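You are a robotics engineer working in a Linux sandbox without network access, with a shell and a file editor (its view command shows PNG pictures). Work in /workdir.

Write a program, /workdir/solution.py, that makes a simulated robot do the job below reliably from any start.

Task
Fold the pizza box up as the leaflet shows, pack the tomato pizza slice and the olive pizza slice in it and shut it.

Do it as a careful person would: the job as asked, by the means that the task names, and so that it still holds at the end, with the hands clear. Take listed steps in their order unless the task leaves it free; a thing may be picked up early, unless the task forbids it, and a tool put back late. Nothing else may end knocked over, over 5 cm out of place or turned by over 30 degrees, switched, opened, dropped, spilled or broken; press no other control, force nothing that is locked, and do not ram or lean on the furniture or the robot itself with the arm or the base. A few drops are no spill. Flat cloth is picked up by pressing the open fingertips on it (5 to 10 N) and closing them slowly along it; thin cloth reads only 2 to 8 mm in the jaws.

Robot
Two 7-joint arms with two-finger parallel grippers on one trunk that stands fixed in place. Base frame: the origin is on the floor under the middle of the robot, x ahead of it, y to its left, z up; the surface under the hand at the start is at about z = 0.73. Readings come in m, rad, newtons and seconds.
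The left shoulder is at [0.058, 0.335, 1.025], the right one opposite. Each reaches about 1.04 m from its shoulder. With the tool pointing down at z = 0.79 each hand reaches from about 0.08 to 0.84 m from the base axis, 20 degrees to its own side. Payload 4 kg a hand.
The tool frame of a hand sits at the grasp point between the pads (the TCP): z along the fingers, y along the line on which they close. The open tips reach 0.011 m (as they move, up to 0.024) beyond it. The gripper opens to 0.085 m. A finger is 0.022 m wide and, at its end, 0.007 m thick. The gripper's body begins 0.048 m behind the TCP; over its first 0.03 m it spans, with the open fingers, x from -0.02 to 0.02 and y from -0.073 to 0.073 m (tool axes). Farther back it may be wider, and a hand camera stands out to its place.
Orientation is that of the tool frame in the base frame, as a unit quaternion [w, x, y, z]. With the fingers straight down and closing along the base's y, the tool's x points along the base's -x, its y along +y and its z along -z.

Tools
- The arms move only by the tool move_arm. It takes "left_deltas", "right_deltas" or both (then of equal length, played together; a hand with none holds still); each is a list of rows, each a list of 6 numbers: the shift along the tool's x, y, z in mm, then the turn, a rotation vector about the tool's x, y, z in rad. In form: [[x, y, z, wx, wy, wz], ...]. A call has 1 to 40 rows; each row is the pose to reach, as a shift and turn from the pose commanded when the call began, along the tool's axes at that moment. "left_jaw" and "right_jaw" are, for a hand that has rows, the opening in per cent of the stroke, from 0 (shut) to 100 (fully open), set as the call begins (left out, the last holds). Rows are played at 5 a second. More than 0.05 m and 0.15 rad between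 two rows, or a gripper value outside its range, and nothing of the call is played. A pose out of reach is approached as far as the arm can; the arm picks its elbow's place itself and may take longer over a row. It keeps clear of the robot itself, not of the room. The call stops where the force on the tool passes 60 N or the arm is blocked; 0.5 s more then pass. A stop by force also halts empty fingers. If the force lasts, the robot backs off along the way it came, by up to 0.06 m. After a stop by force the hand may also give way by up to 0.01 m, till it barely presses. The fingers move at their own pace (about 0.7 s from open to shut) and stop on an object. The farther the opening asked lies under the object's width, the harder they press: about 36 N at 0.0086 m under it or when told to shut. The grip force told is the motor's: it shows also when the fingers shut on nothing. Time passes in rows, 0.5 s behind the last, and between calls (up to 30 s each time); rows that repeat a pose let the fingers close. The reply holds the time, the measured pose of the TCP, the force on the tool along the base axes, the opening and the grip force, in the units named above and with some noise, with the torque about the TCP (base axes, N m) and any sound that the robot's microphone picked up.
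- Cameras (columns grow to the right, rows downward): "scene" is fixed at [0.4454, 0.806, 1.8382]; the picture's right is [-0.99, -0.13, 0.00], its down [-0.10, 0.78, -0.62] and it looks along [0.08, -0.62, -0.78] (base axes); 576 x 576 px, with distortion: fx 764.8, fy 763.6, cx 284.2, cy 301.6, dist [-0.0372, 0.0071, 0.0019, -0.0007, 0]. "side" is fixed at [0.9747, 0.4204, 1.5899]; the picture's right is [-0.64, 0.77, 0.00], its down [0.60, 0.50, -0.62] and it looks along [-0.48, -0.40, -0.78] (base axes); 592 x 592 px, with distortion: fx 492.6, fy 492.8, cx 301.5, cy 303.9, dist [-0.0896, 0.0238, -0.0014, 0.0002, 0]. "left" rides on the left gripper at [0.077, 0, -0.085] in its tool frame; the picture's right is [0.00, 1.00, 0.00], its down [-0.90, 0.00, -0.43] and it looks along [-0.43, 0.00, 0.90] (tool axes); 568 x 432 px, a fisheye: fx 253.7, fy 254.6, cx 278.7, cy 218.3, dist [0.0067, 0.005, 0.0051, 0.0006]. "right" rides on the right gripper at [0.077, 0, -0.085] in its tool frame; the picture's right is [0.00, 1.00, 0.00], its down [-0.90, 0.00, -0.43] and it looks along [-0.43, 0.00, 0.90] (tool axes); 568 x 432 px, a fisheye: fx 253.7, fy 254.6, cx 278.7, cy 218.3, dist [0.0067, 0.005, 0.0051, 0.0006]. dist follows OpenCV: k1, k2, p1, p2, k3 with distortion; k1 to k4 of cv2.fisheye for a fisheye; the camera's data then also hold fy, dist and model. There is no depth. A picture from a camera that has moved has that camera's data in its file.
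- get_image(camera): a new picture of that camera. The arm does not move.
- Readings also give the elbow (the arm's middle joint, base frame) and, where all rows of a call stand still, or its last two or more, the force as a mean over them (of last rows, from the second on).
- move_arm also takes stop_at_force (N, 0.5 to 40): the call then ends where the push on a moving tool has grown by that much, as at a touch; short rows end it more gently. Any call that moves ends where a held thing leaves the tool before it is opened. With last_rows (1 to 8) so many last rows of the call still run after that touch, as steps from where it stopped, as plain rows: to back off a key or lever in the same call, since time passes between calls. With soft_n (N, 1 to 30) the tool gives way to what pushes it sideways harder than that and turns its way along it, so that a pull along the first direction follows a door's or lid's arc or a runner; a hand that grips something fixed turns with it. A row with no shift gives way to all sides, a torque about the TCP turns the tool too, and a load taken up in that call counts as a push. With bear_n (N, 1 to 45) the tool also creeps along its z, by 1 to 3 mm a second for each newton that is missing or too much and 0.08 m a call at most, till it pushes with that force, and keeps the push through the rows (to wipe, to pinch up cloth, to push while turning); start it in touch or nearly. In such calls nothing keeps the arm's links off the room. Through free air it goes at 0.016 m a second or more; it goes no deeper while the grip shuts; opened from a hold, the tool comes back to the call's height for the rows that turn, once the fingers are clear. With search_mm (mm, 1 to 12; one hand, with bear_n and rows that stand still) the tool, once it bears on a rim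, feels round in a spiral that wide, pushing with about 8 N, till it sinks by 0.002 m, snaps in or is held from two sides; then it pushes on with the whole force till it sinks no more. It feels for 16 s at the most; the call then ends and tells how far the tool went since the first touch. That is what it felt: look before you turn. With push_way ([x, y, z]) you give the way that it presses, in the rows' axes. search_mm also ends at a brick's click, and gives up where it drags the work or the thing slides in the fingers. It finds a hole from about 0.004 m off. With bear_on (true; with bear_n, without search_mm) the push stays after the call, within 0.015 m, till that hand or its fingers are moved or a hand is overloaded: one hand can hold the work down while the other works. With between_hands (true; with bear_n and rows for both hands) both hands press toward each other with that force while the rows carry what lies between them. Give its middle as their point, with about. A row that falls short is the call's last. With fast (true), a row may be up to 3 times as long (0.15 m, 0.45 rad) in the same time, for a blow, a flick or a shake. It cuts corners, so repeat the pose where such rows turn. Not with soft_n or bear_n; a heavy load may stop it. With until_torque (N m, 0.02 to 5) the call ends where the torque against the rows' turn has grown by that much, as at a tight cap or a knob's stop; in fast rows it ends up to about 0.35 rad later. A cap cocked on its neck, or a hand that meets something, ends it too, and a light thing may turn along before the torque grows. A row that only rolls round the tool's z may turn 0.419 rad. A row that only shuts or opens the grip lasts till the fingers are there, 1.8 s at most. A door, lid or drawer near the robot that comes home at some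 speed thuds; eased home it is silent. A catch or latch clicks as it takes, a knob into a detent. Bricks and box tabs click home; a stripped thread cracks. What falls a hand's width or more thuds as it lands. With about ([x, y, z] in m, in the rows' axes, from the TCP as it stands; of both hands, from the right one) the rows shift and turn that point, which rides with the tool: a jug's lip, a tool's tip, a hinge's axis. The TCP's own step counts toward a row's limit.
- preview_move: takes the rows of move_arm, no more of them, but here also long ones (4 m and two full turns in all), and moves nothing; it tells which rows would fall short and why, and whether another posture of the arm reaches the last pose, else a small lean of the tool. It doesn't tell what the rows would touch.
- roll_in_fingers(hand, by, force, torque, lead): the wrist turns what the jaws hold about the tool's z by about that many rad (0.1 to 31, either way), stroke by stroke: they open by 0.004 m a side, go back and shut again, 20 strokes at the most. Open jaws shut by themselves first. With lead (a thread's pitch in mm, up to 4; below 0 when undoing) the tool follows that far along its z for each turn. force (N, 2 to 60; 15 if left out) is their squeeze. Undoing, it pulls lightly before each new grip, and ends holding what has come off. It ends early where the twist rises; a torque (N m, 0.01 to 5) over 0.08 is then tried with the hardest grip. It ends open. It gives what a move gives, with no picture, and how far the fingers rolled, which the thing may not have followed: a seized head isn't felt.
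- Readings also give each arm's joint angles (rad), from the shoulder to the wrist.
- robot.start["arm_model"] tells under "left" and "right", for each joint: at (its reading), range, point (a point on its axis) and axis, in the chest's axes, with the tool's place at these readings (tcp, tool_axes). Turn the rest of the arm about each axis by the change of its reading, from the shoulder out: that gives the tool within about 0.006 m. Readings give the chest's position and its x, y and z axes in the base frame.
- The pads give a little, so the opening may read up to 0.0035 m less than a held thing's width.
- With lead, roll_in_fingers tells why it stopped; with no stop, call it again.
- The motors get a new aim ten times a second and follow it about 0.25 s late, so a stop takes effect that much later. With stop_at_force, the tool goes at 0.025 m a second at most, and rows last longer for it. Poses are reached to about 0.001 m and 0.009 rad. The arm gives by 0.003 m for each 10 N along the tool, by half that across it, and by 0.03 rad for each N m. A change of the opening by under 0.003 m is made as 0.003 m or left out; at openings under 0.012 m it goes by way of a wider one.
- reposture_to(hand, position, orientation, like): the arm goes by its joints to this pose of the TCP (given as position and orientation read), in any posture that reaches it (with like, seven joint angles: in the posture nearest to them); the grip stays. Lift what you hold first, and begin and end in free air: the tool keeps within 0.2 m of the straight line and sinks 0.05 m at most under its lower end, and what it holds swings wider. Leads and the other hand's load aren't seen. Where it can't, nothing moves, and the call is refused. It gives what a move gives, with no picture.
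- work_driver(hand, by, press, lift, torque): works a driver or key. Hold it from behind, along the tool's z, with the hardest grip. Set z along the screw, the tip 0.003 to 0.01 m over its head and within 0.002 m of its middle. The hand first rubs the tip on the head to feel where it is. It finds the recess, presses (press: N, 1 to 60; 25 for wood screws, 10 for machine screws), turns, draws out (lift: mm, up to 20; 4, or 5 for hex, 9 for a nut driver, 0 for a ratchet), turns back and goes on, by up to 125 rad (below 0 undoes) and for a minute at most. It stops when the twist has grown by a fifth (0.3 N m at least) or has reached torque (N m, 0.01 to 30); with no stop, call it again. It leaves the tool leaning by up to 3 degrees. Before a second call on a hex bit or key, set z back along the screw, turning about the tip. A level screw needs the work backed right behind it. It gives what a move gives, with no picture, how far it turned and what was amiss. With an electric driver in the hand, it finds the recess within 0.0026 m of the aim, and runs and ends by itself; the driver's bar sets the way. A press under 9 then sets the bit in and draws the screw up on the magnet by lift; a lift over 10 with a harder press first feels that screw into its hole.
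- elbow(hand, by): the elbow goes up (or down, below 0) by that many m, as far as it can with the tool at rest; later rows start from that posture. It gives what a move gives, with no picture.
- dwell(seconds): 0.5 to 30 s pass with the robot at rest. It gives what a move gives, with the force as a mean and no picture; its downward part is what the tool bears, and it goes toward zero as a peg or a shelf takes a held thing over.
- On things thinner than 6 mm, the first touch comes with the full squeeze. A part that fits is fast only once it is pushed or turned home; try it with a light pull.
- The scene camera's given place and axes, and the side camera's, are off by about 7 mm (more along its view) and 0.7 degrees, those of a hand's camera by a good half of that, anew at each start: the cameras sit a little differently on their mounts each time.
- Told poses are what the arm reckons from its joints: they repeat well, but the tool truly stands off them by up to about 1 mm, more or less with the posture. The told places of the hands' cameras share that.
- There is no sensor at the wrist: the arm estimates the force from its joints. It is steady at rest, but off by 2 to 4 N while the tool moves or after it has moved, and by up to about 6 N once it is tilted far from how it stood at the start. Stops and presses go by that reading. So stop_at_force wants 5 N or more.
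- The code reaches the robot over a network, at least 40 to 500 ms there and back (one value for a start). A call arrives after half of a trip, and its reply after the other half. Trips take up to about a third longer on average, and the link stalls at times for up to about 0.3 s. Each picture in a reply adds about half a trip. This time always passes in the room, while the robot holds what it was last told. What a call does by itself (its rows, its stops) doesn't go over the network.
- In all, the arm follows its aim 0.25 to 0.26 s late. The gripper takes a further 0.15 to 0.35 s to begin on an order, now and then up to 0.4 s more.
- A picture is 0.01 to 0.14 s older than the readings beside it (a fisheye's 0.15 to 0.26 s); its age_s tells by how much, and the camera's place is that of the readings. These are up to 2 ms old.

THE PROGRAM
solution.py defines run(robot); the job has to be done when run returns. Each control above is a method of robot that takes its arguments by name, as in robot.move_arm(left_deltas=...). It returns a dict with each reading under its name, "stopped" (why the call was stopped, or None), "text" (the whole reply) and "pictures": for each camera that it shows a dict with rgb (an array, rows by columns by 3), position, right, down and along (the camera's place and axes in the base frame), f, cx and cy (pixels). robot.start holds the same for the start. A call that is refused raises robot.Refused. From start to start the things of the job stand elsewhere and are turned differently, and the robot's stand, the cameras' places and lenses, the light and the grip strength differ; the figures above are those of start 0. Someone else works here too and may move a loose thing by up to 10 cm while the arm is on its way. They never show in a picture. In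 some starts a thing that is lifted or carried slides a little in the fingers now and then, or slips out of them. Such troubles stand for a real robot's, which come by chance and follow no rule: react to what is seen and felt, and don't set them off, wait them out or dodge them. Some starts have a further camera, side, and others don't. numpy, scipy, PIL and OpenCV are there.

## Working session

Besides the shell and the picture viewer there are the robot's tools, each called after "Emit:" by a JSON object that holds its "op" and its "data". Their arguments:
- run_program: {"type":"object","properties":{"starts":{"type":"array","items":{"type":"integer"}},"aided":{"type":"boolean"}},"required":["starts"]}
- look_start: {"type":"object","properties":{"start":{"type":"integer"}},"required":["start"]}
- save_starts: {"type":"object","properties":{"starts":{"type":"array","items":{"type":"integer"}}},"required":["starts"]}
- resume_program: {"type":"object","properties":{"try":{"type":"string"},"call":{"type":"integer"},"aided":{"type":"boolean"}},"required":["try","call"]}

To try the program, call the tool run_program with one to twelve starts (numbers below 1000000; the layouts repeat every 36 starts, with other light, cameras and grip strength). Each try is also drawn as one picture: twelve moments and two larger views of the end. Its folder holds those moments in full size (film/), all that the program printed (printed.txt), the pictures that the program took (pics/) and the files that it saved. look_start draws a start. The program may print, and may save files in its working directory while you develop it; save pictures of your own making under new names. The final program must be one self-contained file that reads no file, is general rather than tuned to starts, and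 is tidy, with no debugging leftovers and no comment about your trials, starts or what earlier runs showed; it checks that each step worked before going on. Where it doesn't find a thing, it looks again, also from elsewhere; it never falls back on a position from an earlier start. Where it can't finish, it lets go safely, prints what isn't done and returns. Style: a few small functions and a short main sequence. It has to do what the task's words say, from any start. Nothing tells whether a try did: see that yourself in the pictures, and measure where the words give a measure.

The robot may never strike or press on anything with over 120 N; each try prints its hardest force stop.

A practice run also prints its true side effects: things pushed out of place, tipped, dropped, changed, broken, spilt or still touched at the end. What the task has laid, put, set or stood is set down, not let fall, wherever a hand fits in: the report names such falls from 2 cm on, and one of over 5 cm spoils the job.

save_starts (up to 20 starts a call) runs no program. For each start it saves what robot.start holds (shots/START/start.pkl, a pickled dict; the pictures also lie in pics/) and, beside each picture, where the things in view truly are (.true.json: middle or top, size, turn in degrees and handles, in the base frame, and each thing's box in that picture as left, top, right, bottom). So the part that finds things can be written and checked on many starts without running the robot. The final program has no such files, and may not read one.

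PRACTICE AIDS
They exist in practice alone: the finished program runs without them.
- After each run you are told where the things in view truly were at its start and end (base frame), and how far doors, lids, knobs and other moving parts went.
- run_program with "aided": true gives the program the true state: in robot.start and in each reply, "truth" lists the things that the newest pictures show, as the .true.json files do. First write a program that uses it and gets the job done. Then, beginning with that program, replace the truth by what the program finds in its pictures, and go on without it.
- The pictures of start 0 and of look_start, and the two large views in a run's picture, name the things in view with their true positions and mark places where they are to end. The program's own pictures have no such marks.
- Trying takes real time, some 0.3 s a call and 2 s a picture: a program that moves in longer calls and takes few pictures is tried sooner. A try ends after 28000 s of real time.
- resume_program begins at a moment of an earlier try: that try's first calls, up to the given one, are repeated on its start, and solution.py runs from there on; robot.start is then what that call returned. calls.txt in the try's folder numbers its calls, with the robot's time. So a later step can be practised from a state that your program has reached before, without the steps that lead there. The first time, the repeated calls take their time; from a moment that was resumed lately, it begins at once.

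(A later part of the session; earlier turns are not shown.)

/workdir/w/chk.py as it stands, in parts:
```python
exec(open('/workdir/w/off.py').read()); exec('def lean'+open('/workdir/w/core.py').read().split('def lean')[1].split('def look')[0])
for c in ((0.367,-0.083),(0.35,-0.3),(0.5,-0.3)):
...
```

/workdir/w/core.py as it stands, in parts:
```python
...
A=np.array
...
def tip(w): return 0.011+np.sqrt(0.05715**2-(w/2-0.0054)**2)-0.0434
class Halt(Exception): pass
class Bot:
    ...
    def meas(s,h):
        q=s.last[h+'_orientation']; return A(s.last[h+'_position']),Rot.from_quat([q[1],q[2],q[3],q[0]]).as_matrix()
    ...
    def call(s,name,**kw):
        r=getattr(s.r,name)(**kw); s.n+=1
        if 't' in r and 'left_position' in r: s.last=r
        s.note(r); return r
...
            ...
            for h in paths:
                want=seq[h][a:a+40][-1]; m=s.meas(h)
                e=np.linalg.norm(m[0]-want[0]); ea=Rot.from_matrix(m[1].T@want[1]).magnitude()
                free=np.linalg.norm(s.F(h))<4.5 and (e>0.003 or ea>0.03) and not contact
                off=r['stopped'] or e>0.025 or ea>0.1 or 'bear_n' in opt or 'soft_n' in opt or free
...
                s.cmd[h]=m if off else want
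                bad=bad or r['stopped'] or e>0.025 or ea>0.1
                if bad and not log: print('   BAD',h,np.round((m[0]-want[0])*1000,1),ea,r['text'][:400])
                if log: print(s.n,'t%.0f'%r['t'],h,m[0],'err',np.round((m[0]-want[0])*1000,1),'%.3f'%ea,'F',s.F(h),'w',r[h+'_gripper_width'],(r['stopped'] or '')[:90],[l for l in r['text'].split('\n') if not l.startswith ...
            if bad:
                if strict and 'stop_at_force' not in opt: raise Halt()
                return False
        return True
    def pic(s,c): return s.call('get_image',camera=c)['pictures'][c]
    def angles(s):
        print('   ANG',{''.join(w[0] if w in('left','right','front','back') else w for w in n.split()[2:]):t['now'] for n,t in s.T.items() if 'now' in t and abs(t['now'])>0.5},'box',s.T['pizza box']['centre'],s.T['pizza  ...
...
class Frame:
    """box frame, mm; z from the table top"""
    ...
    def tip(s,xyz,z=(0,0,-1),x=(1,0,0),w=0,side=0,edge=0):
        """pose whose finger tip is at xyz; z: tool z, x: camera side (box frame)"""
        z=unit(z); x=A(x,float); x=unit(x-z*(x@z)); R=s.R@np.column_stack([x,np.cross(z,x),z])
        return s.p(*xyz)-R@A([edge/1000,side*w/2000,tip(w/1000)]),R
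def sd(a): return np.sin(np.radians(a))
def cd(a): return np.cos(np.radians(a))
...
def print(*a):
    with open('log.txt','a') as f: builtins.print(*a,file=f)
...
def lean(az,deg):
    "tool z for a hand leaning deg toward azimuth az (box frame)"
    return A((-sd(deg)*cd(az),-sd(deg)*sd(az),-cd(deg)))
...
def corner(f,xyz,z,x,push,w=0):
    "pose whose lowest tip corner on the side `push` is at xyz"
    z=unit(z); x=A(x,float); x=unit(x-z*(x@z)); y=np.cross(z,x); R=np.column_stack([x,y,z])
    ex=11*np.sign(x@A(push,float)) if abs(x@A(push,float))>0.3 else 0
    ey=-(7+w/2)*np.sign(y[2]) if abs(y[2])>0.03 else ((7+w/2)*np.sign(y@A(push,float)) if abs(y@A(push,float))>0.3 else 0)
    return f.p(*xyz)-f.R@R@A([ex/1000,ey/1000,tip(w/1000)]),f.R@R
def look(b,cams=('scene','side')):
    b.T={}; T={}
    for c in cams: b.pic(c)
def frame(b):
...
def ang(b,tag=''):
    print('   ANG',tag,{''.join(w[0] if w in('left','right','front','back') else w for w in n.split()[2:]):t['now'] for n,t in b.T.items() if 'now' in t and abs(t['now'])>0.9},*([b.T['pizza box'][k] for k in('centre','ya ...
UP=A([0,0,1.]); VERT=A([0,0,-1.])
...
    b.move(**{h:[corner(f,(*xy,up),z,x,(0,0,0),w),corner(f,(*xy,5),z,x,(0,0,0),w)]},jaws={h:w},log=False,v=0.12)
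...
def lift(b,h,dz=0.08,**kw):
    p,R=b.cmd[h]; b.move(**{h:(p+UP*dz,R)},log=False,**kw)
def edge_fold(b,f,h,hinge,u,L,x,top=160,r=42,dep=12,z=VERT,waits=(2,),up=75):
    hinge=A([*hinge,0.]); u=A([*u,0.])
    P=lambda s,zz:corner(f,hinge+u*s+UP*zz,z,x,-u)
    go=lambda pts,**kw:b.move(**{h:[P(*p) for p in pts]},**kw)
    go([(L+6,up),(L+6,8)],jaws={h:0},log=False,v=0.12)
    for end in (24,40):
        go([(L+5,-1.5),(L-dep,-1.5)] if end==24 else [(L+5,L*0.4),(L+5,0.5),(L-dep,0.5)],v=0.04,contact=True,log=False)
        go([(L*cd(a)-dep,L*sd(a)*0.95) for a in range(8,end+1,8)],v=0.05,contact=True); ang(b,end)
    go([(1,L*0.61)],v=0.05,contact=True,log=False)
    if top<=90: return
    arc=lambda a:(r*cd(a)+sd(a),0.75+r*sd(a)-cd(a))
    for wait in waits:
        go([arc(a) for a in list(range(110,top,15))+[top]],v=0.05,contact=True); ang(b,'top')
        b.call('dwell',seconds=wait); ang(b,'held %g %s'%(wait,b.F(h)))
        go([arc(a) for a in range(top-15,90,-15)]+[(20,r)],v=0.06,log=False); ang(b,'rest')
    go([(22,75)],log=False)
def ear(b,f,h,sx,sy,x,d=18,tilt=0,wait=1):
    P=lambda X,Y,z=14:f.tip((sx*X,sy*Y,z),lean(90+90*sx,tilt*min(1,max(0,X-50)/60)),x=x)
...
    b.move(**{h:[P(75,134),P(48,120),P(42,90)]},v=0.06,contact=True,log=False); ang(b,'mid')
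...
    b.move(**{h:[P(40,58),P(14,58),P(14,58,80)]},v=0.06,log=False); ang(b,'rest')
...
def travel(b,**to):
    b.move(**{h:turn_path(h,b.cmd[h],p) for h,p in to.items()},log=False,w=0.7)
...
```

```bash
cd /workdir; python3 - <<'E'
s=open('/workdir/w/core.py').read()
a=s.index("def edge_fold"); b_=s.index("def ear(")
s=s[:a]+'''class Flap:
    def __init__(s,b,f,h,hinge,u,L,x): s.b,s.f,s.h,s.hinge,s.u,s.L,s.x=b,f,h,A([*hinge,0.]),A([*u,0.]),L,x
    def P(s,r,z): return corner(s.f,s.hinge+s.u*r+UP*z,VERT,s.x,-s.u)
    def go(s,pts,**kw):
        s.b.move(**{s.h:[s.P(*p) for p in pts]},**{'log':False,'contact':True,**kw})
        p,R=s.b.meas(s.h); p0,R0=s.P(*pts[-1]); c=A([0.011*np.sign(R[:,0]@s.f.R@-s.u),0,tip(0)])
        return (p+R@c-p0-R0@c)@s.f.R@s.u*1000
    def seat(s,z,dep=9):
        L=s.L
        s.go([(L+7,z),(L+7,6)],v=0.1)
        pts=[(L+7,-1.8)]
        for k in range(4):
            lag=s.go(pts+[(L-dep,-1.8)],v=0.04); pts=[]
            print('   seat lag %.1f'%lag,s.b.F(s.h))
            s.hinge=s.hinge+s.u*(lag-dep)
            if abs(lag-dep)<1.3: return
    def rise(s,angles,dep=9):
        lag=s.go([(s.L*cd(a)-dep,s.L*sd(a)*0.95-0.5) for a in angles],v=0.05)
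        print('   rise',angles[-1],'lag %.1f'%lag,s.b.F(s.h)); ang(s.b); return lag>3
    def raise_(s,up=75,first=True):
        s.go([(s.L+7,up)],jaws={s.h:0},v=0.15)
        for k in range(5):
            s.seat(25)
            if first:
                if not s.rise([1,2,3.5,5,7.5,10,13,16,19,22]): continue
                s.seat(20)
            if s.rise([2,4,7,11,15,19,23,28]): break
        else: raise Halt()
        s.go([(s.L*cd(a)-9,s.L*sd(a)*0.95) for a in (34,40)]+[(1,s.L*0.61)],v=0.05)
    def crease(s,top,wait,r=None,up=75):
        r=r or s.L*0.8
        arc=lambda a:(r*cd(a)+sd(a),0.75+r*sd(a)-cd(a))
        s.go([arc(a) for a in list(range(110,top,15))+[top]],v=0.05); ang(s.b,'top')
        s.b.call('dwell',seconds=wait); ang(s.b,'held %g %s'%(wait,s.b.F(s.h)))
        s.go([arc(a) for a in range(top-15,90,-15)]+[(20,r),(24,up)],v=0.06); ang(s.b,'rest')
def drag2(b,f,g,pl=(0,-70),pr=(0,200),z=-3):
    P=lambda f,z:dict(left=corner(f,(*pl,z),lean(-90,15),(-1,0,0),(0,0,0)),right=corner(f,(*pr,z),lean(90,10),(-1,0,0),(0,0,0)))
    travel(b,**P(f,90)); b.move(**P(f,10),jaws=dict(left=0,right=0),log=False,v=0.1); b.move(**P(f,z),v=0.04,contact=True)
    b.move(**P(g,z),v=0.05,w=0.2,contact=True); b.move(**P(g,90),log=False,v=0.1)
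'''+s[b_:]
s=s.replace("r['text'][:400]","r['stopped'],s.F('left'),s.F('right')")
open('/workdir/w/core.py','w').write(s)
E
cat > w/st.py <<'E'
X=(-1,0,0)
def sides(b):
    f=frame(b); Y=-40
    for s,w,h in ((1,'left','right'),(-1,'right','left')):
        x=(-s,0,0); d=1 if h=='right' else -1
        travel(b,**{h:corner(f,(-25*s,Y+25*d,80),lean(90*d,45),x,(0,0,0)),w:f.tip((160*s,Y,130),x=x)})
        press(b,f,h,(-25*s,Y+25*d),lean(90*d,45),x)
        F=Flap(b,f,w,(91*s,Y),(s,0),52,x); F.raise_(); F.crease(154,12)
        lift(b,w,0.08); lift(b,h,0.08); look(b); f=frame(b)
        travel(b,left=f.tip((0,-170,160),x=X),right=f.tip((0,130,160),x=X))
    print('CALL sides',b.n)
def ears(b):
    f=frame(b)
    press(b,f,'left',(0,-50),lean(-90,35),X,25)
    for s in (1,-1): ear(b,f,'right',s,1,X,tilt=12*(s>0),d=22,wait=2)
    lift(b,'left',0.1); look(b); f=frame(b)
    b.move(left=f.tip((0,-150,120),x=X),right=corner(f,(0,45,100),lean(90,30),X,(0,0,0)),log=False)
    press(b,f,'right',(0,45),lean(90,30),X,30)
    for s in (1,-1): ear(b,f,'left',s,-1,X,d=20,wait=2)
    print('CALL ears',b.n)
def front(b):
    look(b); f=frame(b); x=(0,1,0)
    travel(b,left=f.tip((0,-215,110),x=x))
    F=Flap(b,f,'left',(0,-149),(0,-1),53.5,x); F.raise_(); F.crease(135,2,r=38,up=45); b.pic('side')
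    G=Flap(b,f,'left',F.hinge[:2]+(0,54.4),(0,-1),55,x); G.raise_(45,False); ang(b,'front up'); b.call('dwell',seconds=8); b.pic('side')
    G.go([(55,30),(70,110)],v=0.06); ang(b,'front rest'); look(b)
    print('CALL front',b.n)
def roll(b):
    f=frame(b); w=30
    O=lambda Y,z,t:f.tip(A([0,Y,z])+A([0,cd(t),sd(t)])*w/2,lean(-90,t),X,w)
    travel(b,left=O(-160,100,50)); b.move(left=O(-155,38,50),jaws={'left':w},log=False,v=0.1)
    for pts in ([O(-120,38,50)],[O(-95,40,50)],[O(-95,36,35),O(-95,32,20)],[O(-95,22,0)]):
        b.move(left=pts,v=0.04,w=0.35,contact=True); ang(b)
    b.pic('side')
    for k in (20,10,0):
        b.move(left=f.tip((0,-95+k/2+(0 if k else 3),22),x=X,w=k),jaws={'left':k},hold=5,contact=True); ang(b,k)
    b.move(left=b.cmd['left'],jaws={'left':30},hold=4,contact=True); lift(b,'left',0.1); lift(b,'right',0.1); look(b); ang(b,'rolled')
    print('CALL roll',b.n)
E
cat > w/e4.py <<'E'
def main(b):
    look(b); f=frame(b)
    drag2(b,f,Frame((0.39,-0.14),170)); look(b); f=frame(b)
    drag2(b,f,Frame((0.365,-0.11),180)); look(b)
    sides(b); ears(b); front(b); roll(b)
E
cat w/core.py w/st.py w/e4.py > solution.py; python3 -c "
exec(open('solution.py').read())"
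```

```text
(no output)
```

Emit:
{"op": "run_program", "data": {"starts": [4], "aided": true}}

```text
start 4: the program ran to its end; ended at 240 s after 117 calls; force stops 0; side effects: pizza box is still touched; pizza box inner is still touched; picture: runs/020_start4/film.png
truly, at the start (base frame, m): pizza box middle [0.367, -0.083, 0.731], turned 180.0 degrees; tomato pizza slice middle [0.317, 0.289, 0.75], turned 62.0 degrees; pizza box inside top [0.367, -0.084, 0.732], turned 180.0 degrees; olive pizza slice middle [0.394, 0.251, 0.75], turned 67.0 degrees; serving board middle [0.355, 0.27, 0.736], turned -26.0 degrees; bottle pump middle [0.501, 0.57, 0.796], turned 0.0 degrees; pizza box left side middle [0.484, -0.084, 0.731], turned to 0.0 degrees (shut 90.0, open 0.0); pizza box left front ear middle [0.485, 0.038, 0.731], turned to -0.0 degrees (shut 90.0, open 0.0); pizza box left back ear middle [0.483, -0.204, 0.731], turned to 0.0 degrees (shut 90.0, open 0.0); pizza box front wall middle [0.368, 0.038, 0.731], turned to -0.0 degrees (shut 90.0, open 0.0); pizza box back wall middle [0.366, -0.204, 0.731], turned to -0.0 degrees (shut 90.0, open 0.0); pizza box leaflet middle [0.732, -0.117, 0.863], turned -72.0 degrees; pizza box wall top middle [0.368, 0.066, 0.731], turned to -0.0 degrees (shut 90.0, open 0.0); pizza box inner wall middle [0.369, 0.094, 0.731], turned to -0.0 degrees (shut 90.0, open 0.0); pizza box right side middle [0.25, -0.082, 0.731], turned to 0.0 degrees (shut 90.0, open 0.0); palm brush middle [0.58, 0.575, 0.774], turned 90.0 degrees
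truly, at the end (base frame, m): pizza box middle [0.396, -0.094, 0.731], turned -180.0 degrees; tomato pizza slice middle [0.317, 0.289, 0.75], turned 62.0 degrees; pizza box inside top [0.396, -0.095, 0.732], turned -180.0 degrees; olive pizza slice middle [0.394, 0.251, 0.75], turned 67.0 degrees; pizza box inner wall middle [0.395, 0.041, 0.755], turned to 120.0 degrees (shut 90.0, open 0.0); pizza box wall top middle [0.395, 0.055, 0.735], turned to 6.6 degrees (shut 90.0, open 0.0); pizza box front wall middle [0.395, 0.027, 0.733], turned to 4.1 degrees (shut 90.0, open 0.0); pizza box back wall middle [0.397, -0.214, 0.731], turned to 0.3 degrees (shut 90.0, open 0.0); pizza box right back ear middle [0.331, -0.183, 0.759], turned to 97.4 degrees (shut 90.0, open 0.0); pizza box right front ear middle [0.331, 0.0, 0.759], turned to 86.1 degrees (shut 90.0, open 0.0); pizza box left front ear middle [0.46, 0.001, 0.76], turned to 85.5 degrees (shut 90.0, open 0.0); pizza box right side middle [0.303, -0.095, 0.757], turned to 85.2 degrees (shut 90.0, open 0.0); pizza box left side middle [0.49, -0.093, 0.757], turned to 83.5 degrees (shut 90.0, open 0.0); pizza box left back ear middle [0.497, -0.212, 0.756], turned to -12.6 degrees (shut 90.0, open 0.0); pizza box lid middle [0.398, -0.331, 0.731], turned to -0.3 degrees (shut 90.0, open 0.0); pizza box right lid wing middle [0.29, -0.336, 0.731], turned to 0.7 degrees (shut 90.0, open 0.0)
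truly, parts that move: pizza box left side turns from 90 (shut) to 0 (open) degrees: 0 at the start, 0 to 149.8 on the way, 83.5 at the end; pizza box left front ear turns from 90 (shut) to 0 (open) degrees: -0 at the start, -27.7 to 151.3 on the way, 85.5 at the end; pizza box left back ear turns from 90 (shut) to 0 (open) degrees: 0 at the start, -27.7 to 0.1 on the way, -12.6 at the end; pizza box front wall turns from 90 (shut) to 0 (open) degrees: -0 at the start, -0.1 to 8.6 on the way, 4.1 at the end; pizza box back wall turns from 90 (shut) to 0 (open) degrees: -0 at the start, -0 to 0.3 on the way, 0.3 at the end; pizza box wall top turns from 90 (shut) to 0 (open) degrees: -0 at the start, -3.4 to 13.4 on the way, 6.6 at the end; pizza box inner wall turns from 90 (shut) to 0 (open) degrees: -0 at the start, -0 to 128.8 on the way, 120 at the end; pizza box right side turns from 90 (shut) to 0 (open) degrees: 0 at the start, 0 to 149.9 on the way, 85.2 at the end
```

```bash
cd /workdir; d=$(ls -d runs/* | tail -1); cut -c1-220 $d/log.txt
```

```text
   FRAME 0.3672 -0.0830 179.5 n=5
5 t10 left [ 0.3674 -0.0139  0.7552] err [-0.4 -0.5  2.7] 0.003 F [0.3 1.9 8.2] w 0.0  
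5 t10 right [ 0.3659 -0.2807  0.7555] err [ 0.3 -0.4  3.2] 0.002 F [-3.1 -2.1 11.7] w 0.0  
6 t12 left [ 0.4018 -0.0715  0.7553] err [-0.3 -0.   2.8] 0.004 F [-0.1  3.5  7.2] w 0.0  
6 t12 right [ 0.3565 -0.3329  0.7556] err [0.8 1.5 3.3] 0.004 F [ 0.   5.1 10.5] w 0.0  
   FRAME 0.3804 -0.1260 174.3 n=5
12 t20 left [ 0.3874 -0.0568  0.7551] err [ 0.1 -0.1  2.6] 0.005 F [-1.6  2.8  9.7] w 0.0  
12 t20 right [ 0.3606 -0.3219  0.7558] err [-0.1  0.5  3.5] 0.004 F [-1.5  2.8  9.3] w 0.0  
13 t21 left [ 0.3668 -0.0422  0.7556] err [ 1.8 -1.8  3.1] 0.009 F [ 1.4 -0.5  5.2] w 0.0  
13 t21 right [ 0.3657 -0.3093  0.7555] err [ 0.7 -1.9  3.2] 0.005 F [-2.9 -4.9 12.9] w 0.0  
   FRAME 0.3740 -0.1157 177.0 n=4
   seat lag 8.2 [-13.4   2.6   5. ]
   rise 22 lag 8.6 [-12.6   1.2   1.4]
   ANG  {'rside': 19.0} [0.376, -0.115, 0.731] 177.0 0
   seat lag 7.4 [-11.4  -0.1   4.5]
   seat lag 8.9 [-13.5   0.2   5.2]
   rise 28 lag 8.1 [-11.9   1.5   3.9]
   ANG  {'rside': 29.8} [0.376, -0.115, 0.731] 177.0 0
   ANG top {'rfear': -15.4, 'rside': 146.9, 'rbear': -15.3} [0.376, -0.115, 0.731] 177.0 0
   ANG held 12 [-5.   1.   5.1] {'rfear': -27.7, 'rside': 149.9, 'rbear': -27.7} [0.377, -0.115, 0.731] 176.0 0
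   ANG rest {'rfear': -12.8, 'rside': 89.4, 'rbear': -12.7} [0.377, -0.115, 0.731] 176.0 0
   FRAME 0.3760 -0.1154 176.5 n=5
   seat lag 9.0 [13.9 -0.4  0.8]
   rise 22 lag 8.1 [12.5  0.3  0.7]
   ANG  {'lside': 23.7, 'rside': 89.3, 'rfear': -12.8, 'rbear': -12.7} [0.376, -0.116, 0.731] 176.0 0
   seat lag 8.2 [10.3 -1.2  0. ]
   rise 28 lag 5.6 [ 6.1 -1.8  0.7]
   ANG  {'lside': 36.1, 'rside': 89.3, 'rfear': -12.8, 'rbear': -12.7} [0.375, -0.117, 0.731] 176.0 0
   ANG top {'lside': 145.9, 'rside': 89.3, 'lfear': -13.2, 'rfear': -12.8, 'lbear': -13.1, 'rbear': -12.7} [0.375, -0.117, 0.731] 176.0 0
   ANG held 12 [3.7 0.5 6. ] {'lside': 149.8, 'rside': 89.3, 'lfear': -27.7, 'rfear': -12.8, 'lbear': -27.7, 'rbear': -12.7} [0.375, -0.117, 0.731] 176.0 0
   ANG rest {'lside': 89.3, 'rside': 89.3, 'lfear': -12.7, 'rfear': -12.8, 'lbear': -12.7, 'rbear': -12.7} [0.375, -0.117, 0.731] 176.0 0
   FRAME 0.3752 -0.1164 176.4 n=5
CALL sides 55
   FRAME 0.3752 -0.1164 176.4 n=5
   ANG mid {'rfear': -12.8, 'rside': 91.6, 'lfear': -12.7, 'lside': 88.7, 'rbear': 85.5, 'lbear': -12.7} [0.395, -0.1, 0.731] -176.0 0
60 t131 right [ 0.3161 -0.1715  0.7681] err [ 0.9  0.3 -0.4] 0.008 F [ 0.2 -0.2 -0.9] w 0.0  
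   ANG ear {'rfear': -12.8, 'rside': 76.9, 'lfear': -12.7, 'lside': 88.6, 'rbear': 171.6, 'lbear': -12.7} [0.396, -0.091, 0.731] -180.0 0
   ANG rest {'rfear': -12.8, 'rside': 76.7, 'lfear': -12.7, 'lside': 88.6, 'rbear': 97.6, 'lbear': -12.7} [0.395, -0.092, 0.731] 180.0 0
   ANG mid {'rfear': -12.8, 'rside': 76.7, 'lfear': -12.7, 'lside': 88.6, 'rbear': 97.5, 'lbear': -12.7} [0.395, -0.092, 0.731] 180.0 0
65 t144 right [ 0.4288 -0.1788  0.7684] err [ 0.4  0.  -0.1] 0.004 F [-2.  -1.4  1.8] w 0.0  
   ANG ear {'rfear': -12.7, 'rside': 76.7, 'lfear': -12.7, 'lside': 88.6, 'rbear': 97.5, 'lbear': -12.7} [0.395, -0.092, 0.731] -180.0 0
   ANG rest {'rfear': -12.7, 'rside': 76.7, 'lfear': -12.7, 'lside': 88.6, 'rbear': 97.5, 'lbear': -12.7} [0.395, -0.092, 0.731] -180.0 0
   FRAME 0.3942 -0.0920 -179.8 n=5
   ANG mid {'rbear': 97.5, 'rside': 91.3, 'lbear': -12.7, 'lside': 88.6, 'rfear': 113.0, 'lfear': -12.7} [0.395, -0.092, 0.731] -180.0 0
76 t166 left [ 0.3346 -0.0335  0.7691] err [-0.4 -0.4  0.6] 0.006 F [-0.5  0.7  1.1] w 0.0  
   ANG ear {'rbear': 97.5, 'rside': 85.2, 'lbear': -12.7, 'lside': 88.6, 'rfear': 152.7, 'lfear': -12.7} [0.395, -0.092, 0.731] -180.0 0
   ANG rest {'rbear': 97.5, 'rside': 85.2, 'lbear': -12.7, 'lside': 88.6, 'rfear': 86.2, 'lfear': -12.7} [0.395, -0.092, 0.731] -180.0 0
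   ANG mid {'rbear': 97.5, 'rside': 85.2, 'lbear': -12.7, 'lside': 90.6, 'rfear': 86.2, 'lfear': 112.0} [0.395, -0.092, 0.731] -180.0 0
81 t179 left [ 0.4531 -0.0331  0.7683] err [ 0.1 -0.3 -0.2] 0.008 F [-2.1  0.2  1.6] w 0.0  
   ANG ear {'rbear': 97.5, 'rside': 85.2, 'lbear': -12.7, 'lside': 83.5, 'rfear': 86.2, 'lfear': 151.3} [0.395, -0.092, 0.731] -180.0 0
   ANG rest {'rbear': 97.5, 'rside': 85.2, 'lbear': -12.7, 'lside': 83.5, 'rfear': 86.2, 'lfear': 85.6} [0.395, -0.092, 0.731] -180.0 0
CALL ears 83
   FRAME 0.3952 -0.0916 -179.7 n=5
   seat lag 8.2 [-1.6 15.5  7.7]
   rise 22 lag 9.3 [-0.3 15.6  3.3]
   ANG  {'rbear': 97.4, 'lfear': 85.6, 'rside': 85.2, 'lside': 83.5, 'rfear': 86.2, 'lbear': -12.7, 'walltop': 9.4, 'innerwall': 10.3} [0.395, -0.093, 0.731] -180.0 0
   seat lag 8.1 [ 0.2 14.7  6.7]
   rise 28 lag 8.5 [ 0.1 15.4  5.3]
   ANG  {'rbear': 97.4, 'lfear': 85.6, 'rside': 85.2, 'lside': 83.5, 'rfear': 86.2, 'lbear': -12.7, 'walltop': 13.4, 'innerwall': 15.5} [0.395, -0.093, 0.731] -180.0 0
   ANG top {'rbear': 97.4, 'lfear': 85.6, 'rside': 85.2, 'lside': 83.5, 'rfear': 86.2, 'lbear': -12.7, 'fwall': 5.9, 'walltop': 10.2, 'innerwall': 128.7} [0.396, -0.093, 0.731] -180.0 0
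   ANG held 2 [-0.2  2.2  1.5] {'rbear': 97.4, 'lfear': 85.6, 'rside': 85.2, 'lside': 83.5, 'rfear': 86.2, 'lbear': -12.7, 'fwall': 5.0, 'walltop': 9.9, 'innerwall': 128.8} [0.396, -0.093, 0.731] -180.0 0
   ANG rest {'rbear': 97.4, 'lfear': 85.6, 'rside': 85.2, 'lside': 83.5, 'rfear': 86.2, 'lbear': -12.7, 'fwall': 1.3, 'walltop': 1.4, 'innerwall': 71.9} [0.396, -0.093, 0.731] -180.0 0
   seat lag 11.6 [-5.8 22.7 37.2]
   seat lag 9.0 [-6.2 20.3 36.6]
   rise 28 lag -0.3 [-0.5  3.6  1.2]
   ANG  {'rbear': 97.4, 'lfear': 85.5, 'rside': 85.2, 'lside': 83.5, 'rfear': 86.2, 'lbear': -12.6, 'fwall': 4.1, 'walltop': 6.4, 'innerwall': 119.6} [0.396, -0.093, 0.731] -180.0 0
   seat lag 8.8 [-5.8 20.8 38.6]
   rise 28 lag -0.4 [-1.1  3.4  0.4]
   ANG  {'rbear': 97.4, 'lfear': 85.5, 'rside': 85.2, 'lside': 83.5, 'rfear': 86.2, 'lbear': -12.6, 'fwall': 4.2, 'walltop': 6.2, 'innerwall': 119.5} [0.396, -0.093, 0.731] -180.0 0
   seat lag 8.9 [-7.8 19.9 39. ]
   rise 28 lag -0.2 [-0.2  1.6 -0.3]
   ANG  {'rbear': 97.4, 'lfear': 85.5, 'rside': 85.2, 'lside': 83.5, 'rfear': 86.1, 'lbear': -12.6, 'fwall': 3.8, 'walltop': 6.3, 'innerwall': 119.9} [0.396, -0.093, 0.731] -180.0 0
   seat lag 9.0 [-7.6 20.1 34.5]
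   rise 28 lag -0.0 [-2.5  3.9  0. ]
   ANG  {'rbear': 97.4, 'lfear': 85.5, 'rside': 85.2, 'lside': 83.5, 'rfear': 86.1, 'lbear': -12.6, 'fwall': 4.4, 'walltop': 6.4, 'innerwall': 119.2} [0.396, -0.094, 0.731] -180.0 0
   seat lag 8.8 [-5.2 19.3 38.4]
   rise 28 lag -0.1 [-0.5  2.8  0. ]
   ANG  {'rbear': 97.4, 'lfear': 85.5, 'rside': 85.2, 'lside': 83.5, 'rfear': 86.1, 'lbear': -12.6, 'fwall': 4.1, 'walltop': 6.6, 'innerwall': 119.9} [0.396, -0.094, 0.731] -180.0 0
HALT
   ANG end {'innerwall': 120.0, 'walltop': 6.6, 'fwall': 4.1, 'rbear': 97.4, 'rfear': 86.1, 'lfear': 85.5, 'rside': 85.2, 'lside': 83.5, 'lbear': -12.6} [0.396, -0.094, 0.731] -180.0 0
```

```bash
cd /workdir; ls; ls w; cat w/core.py
```

```text
log.txt
pics
runs
shots
solution.py
start0
w
a.png
chk.py
core.py
e1.py
e2.py
e3.py
e4.py
e5.py
kin.py
lay.py
leaf.py
lib.py
m_scene_0.png
m_scene_1.png
m_scene_2.png
m_side_0.png
m_side_1.png
m_side_2.png
mont.py
off.py
st.py
summ.py
import numpy as np, cv2, json
from scipy.spatial.transform import Rotation as Rot
np.set_printoptions(suppress=True, precision=4, linewidth=200)
A=np.array
def unit(v): v=np.asarray(v,float); return v/np.linalg.norm(v)
def rot(axis,deg): return Rot.from_rotvec(unit(axis)*np.radians(deg)).as_matrix()
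def tool(z,y):
    z=unit(z); y=np.asarray(y,float); y=unit(y-z*(y@z)); return np.column_stack([np.cross(y,z),y,z])
def tip(w): return 0.011+np.sqrt(0.05715**2-(w/2-0.0054)**2)-0.0434
class Halt(Exception): pass
class Bot:
    def __init__(s,robot):
        s.r=robot; s.last=robot.start; s.cmd={h:s.meas(h) for h in('left','right')}; s.T={}; s.note(robot.start); s.n=0
    def note(s,r):
        t=r.get('truth')
        if t:
            for x in (t['things'] if isinstance(t,dict) else t): s.T[x['name']]=x
    def meas(s,h):
        q=s.last[h+'_orientation']; return A(s.last[h+'_position']),Rot.from_quat([q[1],q[2],q[3],q[0]]).as_matrix()
    def F(s,h): return A(s.last[h+'_contact_force'])
    def call(s,name,**kw):
        r=getattr(s.r,name)(**kw); s.n+=1
        if 't' in r and 'left_position' in r: s.last=r
        s.note(r); return r
    def move(s,v=0.2,w=0.6,hold=0,jaws={},log=True,opt={},contact=False,strict=True,**paths):
        paths={h:([p] if isinstance(p,tuple) else list(p)) for h,p in paths.items()}
        n=max(len(p) for p in paths.values())
        for p in paths.values(): p+= [p[-1]]*(n-len(p))
        seq={h:[] for h in paths}; prev={h:s.cmd[h] for h in paths}
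        for i in range(n):
            d={h:(A(paths[h][i][0])-prev[h][0],Rot.from_matrix(prev[h][1].T@paths[h][i][1]).as_rotvec()) for h in paths}
            k=int(np.ceil(max(max(np.linalg.norm(a)/(v*0.2),np.linalg.norm(b)/(w*0.2),1) for a,b in d.values())-1e-6))
            for h in paths:
                seq[h]+=[(prev[h][0]+d[h][0]*(j+1)/k,prev[h][1]@Rot.from_rotvec(d[h][1]*(j+1)/k).as_matrix()) for j in range(k)]
                prev[h]=(A(paths[h][i][0]),paths[h][i][1])
        for h in paths: seq[h]+=[seq[h][-1]]*hold
        N=len(next(iter(seq.values())))
        for a in range(0,N,40):
            kw=dict(opt)
            for h in paths:
                p0,R0=s.cmd[h]
                kw[h+'_deltas']=[[*(R0.T@(p-p0)*1000),*Rot.from_matrix(R0.T@R).as_rotvec()] for p,R in seq[h][a:a+40]]
                if h in jaws: kw[h+'_jaw']=float(jaws[h])/0.85
            r=s.call('move_arm',**kw); bad=False
            for h in paths:
                want=seq[h][a:a+40][-1]; m=s.meas(h)
                e=np.linalg.norm(m[0]-want[0]); ea=Rot.from_matrix(m[1].T@want[1]).magnitude()
                free=np.linalg.norm(s.F(h))<4.5 and (e>0.003 or ea>0.03) and not contact
                off=r['stopped'] or e>0.025 or ea>0.1 or 'bear_n' in opt or 'soft_n' in opt or free
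                if free and 'bear_n' not in opt and e<0.009: print('   resync',h,np.round((m[0]-want[0])*1000,1),'%.3f'%ea)
                s.cmd[h]=m if off else want
                bad=bad or r['stopped'] or e>0.025 or ea>0.1
                if bad and not log: print('   BAD',h,np.round((m[0]-want[0])*1000,1),ea,r['stopped'],s.F('left'),s.F('right'))
                if log: print(s.n,'t%.0f'%r['t'],h,m[0],'err',np.round((m[0]-want[0])*1000,1),'%.3f'%ea,'F',s.F(h),'w',r[h+'_gripper_width'],(r['stopped'] or '')[:90],[l for l in r['text'].split('\n') if not l.startswith(('stopped','t:','left_','right_','chest','left joints','right joints'))] or '')
            if bad:
                if strict and 'stop_at_force' not in opt: raise Halt()
                return False
        return True
    def pic(s,c): return s.call('get_image',camera=c)['pictures'][c]
    def angles(s):
        print('   ANG',{''.join(w[0] if w in('left','right','front','back') else w for w in n.split()[2:]):t['now'] for n,t in s.T.items() if 'now' in t and abs(t['now'])>0.5},'box',s.T['pizza box']['centre'],s.T['pizza box']['yaw'],s.T['pizza box']['tilt'])
DOWN=np.diag([-1.,1,-1])
class Frame:
    """box frame, mm; z from the table top"""
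    def __init__(s,c,yaw,z0=0.73): s.c=A([c[0],c[1],z0]); s.R=rot([0,0,1],yaw)
    def p(s,x,y,z): return s.c+s.R@A([x,y,z])/1000
    def tip(s,xyz,z=(0,0,-1),x=(1,0,0),w=0,side=0,edge=0):
        """pose whose finger tip is at xyz; z: tool z, x: camera side (box frame)"""
        z=unit(z); x=A(x,float); x=unit(x-z*(x@z)); R=s.R@np.column_stack([x,np.cross(z,x),z])
        return s.p(*xyz)-R@A([edge/1000,side*w/2000,tip(w/1000)]),R
def sd(a): return np.sin(np.radians(a))
def cd(a): return np.cos(np.radians(a))
import builtins
def print(*a):
    with open('log.txt','a') as f: builtins.print(*a,file=f)
def hold(b,f,h,xy,z,x,n=15,w=0):
    b.move(**{h:f.tip((*xy,30),z,x,w)},jaws={h:w},log=False,hold=2)
    b.move(**{h:f.tip((*xy,9),z,x,w)},log=False)
    b.move(**{h:b.cmd[h]},hold=4,opt=dict(bear_n=n,bear_on=True,push_way=list(b.cmd[h][1].T@A([0,0,-1.]))))
def lean(az,deg):
    "tool z for a hand leaning deg toward azimuth az (box frame)"
    return A((-sd(deg)*cd(az),-sd(deg)*sd(az),-cd(deg)))
def hdir(az): return A((cd(az),sd(az),0))
def corner(f,xyz,z,x,push,w=0):
    "pose whose lowest tip corner on the side `push` is at xyz"
    z=unit(z); x=A(x,float); x=unit(x-z*(x@z)); y=np.cross(z,x); R=np.column_stack([x,y,z])
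    ex=11*np.sign(x@A(push,float)) if abs(x@A(push,float))>0.3 else 0
    ey=-(7+w/2)*np.sign(y[2]) if abs(y[2])>0.03 else ((7+w/2)*np.sign(y@A(push,float)) if abs(y@A(push,float))>0.3 else 0)
    return f.p(*xyz)-f.R@R@A([ex/1000,ey/1000,tip(w/1000)]),f.R@R
def look(b,cams=('scene','side')):
    b.T={}; T={}
    for c in cams: b.pic(c)
def frame(b):
    P=[];Q=[]
    for n,q in (('left side',(-91,0)),('right side',(91,0)),('front wall',(0,-94.6)),('back wall',(0,94.7))):
        t=b.T.get('pizza box '+n)
        if t: P.append(t['pivot'][:2]); Q.append(q)
    t=b.T.get('pizza box')
    if t: P.append(t['centre'][:2]); Q.append((0,0))
    P=A(P)@[1,1j]; Q=A(Q)@[1,1j]/1000
    r=((P-P.mean())*np.conj(Q-Q.mean())).sum(); r/=abs(r); c=P.mean()-r*Q.mean()
    print('   FRAME %.4f %.4f %.1f n=%d'%(c.real,c.imag,np.degrees(np.angle(r)),len(P)))
    return Frame((c.real,c.imag),np.degrees(np.angle(r)))
def ang(b,tag=''):
    print('   ANG',tag,{''.join(w[0] if w in('left','right','front','back') else w for w in n.split()[2:]):t['now'] for n,t in b.T.items() if 'now' in t and abs(t['now'])>0.9},*([b.T['pizza box'][k] for k in('centre','yaw','tilt')] if 'pizza box' in b.T else []))
UP=A([0,0,1.]); VERT=A([0,0,-1.])
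def press(b,f,h,xy,z,x,n=30,w=0,up=70):
    b.move(**{h:[corner(f,(*xy,up),z,x,(0,0,0),w),corner(f,(*xy,5),z,x,(0,0,0),w)]},jaws={h:w},log=False,v=0.12)
    b.move(**{h:b.cmd[h]},hold=4,opt=dict(bear_n=n,bear_on=True,push_way=list(b.cmd[h][1].T@VERT)),log=False)
def lift(b,h,dz=0.08,**kw):
    p,R=b.cmd[h]; b.move(**{h:(p+UP*dz,R)},log=False,**kw)
class Flap:
    def __init__(s,b,f,h,hinge,u,L,x): s.b,s.f,s.h,s.hinge,s.u,s.L,s.x=b,f,h,A([*hinge,0.]),A([*u,0.]),L,x
    def P(s,r,z): return corner(s.f,s.hinge+s.u*r+UP*z,VERT,s.x,-s.u)
    def go(s,pts,**kw):
        s.b.move(**{s.h:[s.P(*p) for p in pts]},**{'log':False,'contact':True,**kw})
        p,R=s.b.meas(s.h); p0,R0=s.P(*pts[-1]); c=A([0.011*np.sign(R[:,0]@s.f.R@-s.u),0,tip(0)])
        return (p+R@c-p0-R0@c)@s.f.R@s.u*1000
    def seat(s,z,dep=9):
        L=s.L
        s.go([(L+7,z),(L+7,6)],v=0.1)
        pts=[(L+7,-1.8)]
        for k in range(4):
            lag=s.go(pts+[(L-dep,-1.8)],v=0.04); pts=[]
            print('   seat lag %.1f'%lag,s.b.F(s.h))
            s.hinge=s.hinge+s.u*(lag-dep)
            if abs(lag-dep)<1.3: return
    def rise(s,angles,dep=9):
        lag=s.go([(s.L*cd(a)-dep,s.L*sd(a)*0.95-0.5) for a in angles],v=0.05)
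        print('   rise',angles[-1],'lag %.1f'%lag,s.b.F(s.h)); ang(s.b); return lag>3
    def raise_(s,up=75,first=True):
        s.go([(s.L+7,up)],jaws={s.h:0},v=0.15)
        for k in range(5):
            s.seat(25)
            if first:
                if not s.rise([1,2,3.5,5,7.5,10,13,16,19,22]): continue
                s.seat(20)
            if s.rise([2,4,7,11,15,19,23,28]): break
        else: raise Halt()
        s.go([(s.L*cd(a)-9,s.L*sd(a)*0.95) for a in (34,40)]+[(1,s.L*0.61)],v=0.05)
    def crease(s,top,wait,r=None,up=75):
        r=r or s.L*0.8
        arc=lambda a:(r*cd(a)+sd(a),0.75+r*sd(a)-cd(a))
        s.go([arc(a) for a in list(range(110,top,15))+[top]],v=0.05); ang(s.b,'top')
        s.b.call('dwell',seconds=wait); ang(s.b,'held %g %s'%(wait,s.b.F(s.h)))
        s.go([arc(a) for a in range(top-15,90,-15)]+[(20,r),(24,up)],v=0.06); ang(s.b,'rest')
def drag2(b,f,g,pl=(0,-70),pr=(0,200),z=-3):
    P=lambda f,z:dict(left=corner(f,(*pl,z),lean(-90,15),(-1,0,0),(0,0,0)),right=corner(f,(*pr,z),lean(90,10),(-1,0,0),(0,0,0)))
    travel(b,**P(f,90)); b.move(**P(f,10),jaws=dict(left=0,right=0),log=False,v=0.1); b.move(**P(f,z),v=0.04,contact=True)
    b.move(**P(g,z),v=0.05,w=0.2,contact=True); b.move(**P(g,90),log=False,v=0.1)
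def ear(b,f,h,sx,sy,x,d=18,tilt=0,wait=1):
    P=lambda X,Y,z=14:f.tip((sx*X,sy*Y,z),lean(90+90*sx,tilt*min(1,max(0,X-50)/60)),x=x)
    b.move(**{h:[P(122,130,80),P(122,130)]},log=False,v=0.12)
    b.move(**{h:[P(75,134),P(48,120),P(42,90)]},v=0.06,contact=True,log=False); ang(b,'mid')
    b.move(**{h:[P(48,66),P(90-d-11,59)]},v=0.04,contact=True); b.call('dwell',seconds=wait); ang(b,'ear')
    b.move(**{h:[P(40,58),P(14,58),P(14,58,80)]},v=0.06,log=False); ang(b,'rest')
def run(robot):
    b=Bot(robot)
    try: main(b)
    except Halt: print('HALT')
    look(b); ang(b,'end')
def twist(R):
    "swing vector and camera azimuth (deg) of a tool orientation"
    z=R[:,2]; ax=np.cross(VERT,z); n=np.linalg.norm(ax)
    sw=ax/n*np.arctan2(n,z@VERT) if n>1e-9 else ax
    x=Rot.from_rotvec(-sw).apply(R[:,0]); return sw,np.degrees(np.arctan2(x[1],x[0]))
def turn_path(h,a,c,n=6):
    lo={'right':-150,'left':150}[h]
    (s0,a0),(s1,a1)=twist(a[1]),twist(c[1]); a0=(a0-lo)%360+lo; a1=(a1-lo)%360+lo
    return [(a[0]+(c[0]-a[0])*t,Rot.from_rotvec(s0+(s1-s0)*t).as_matrix()@rot(UP,a0+(a1-a0)*t-180)@DOWN) for t in np.arange(1,n+1)/n]
def travel(b,**to):
    b.move(**{h:turn_path(h,b.cmd[h],p) for h,p in to.items()},log=False,w=0.7)
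def drag(b,f,g,h,cam,n=8):
    x=hdir(cam)
    travel(b,**{h:f.tip((0,0,90),x=x,w=85)})
    press(b,f,h,(0,0),VERT,x,n,85,up=40)
    p,R=b.cmd[h]; D=g.R@f.R.T
    b.move(**{h:(g.c+D@(p-f.c),D@R)},v=0.06,w=0.3,opt=dict(bear_n=n),hold=2)
    lift(b,h,0.1)
```

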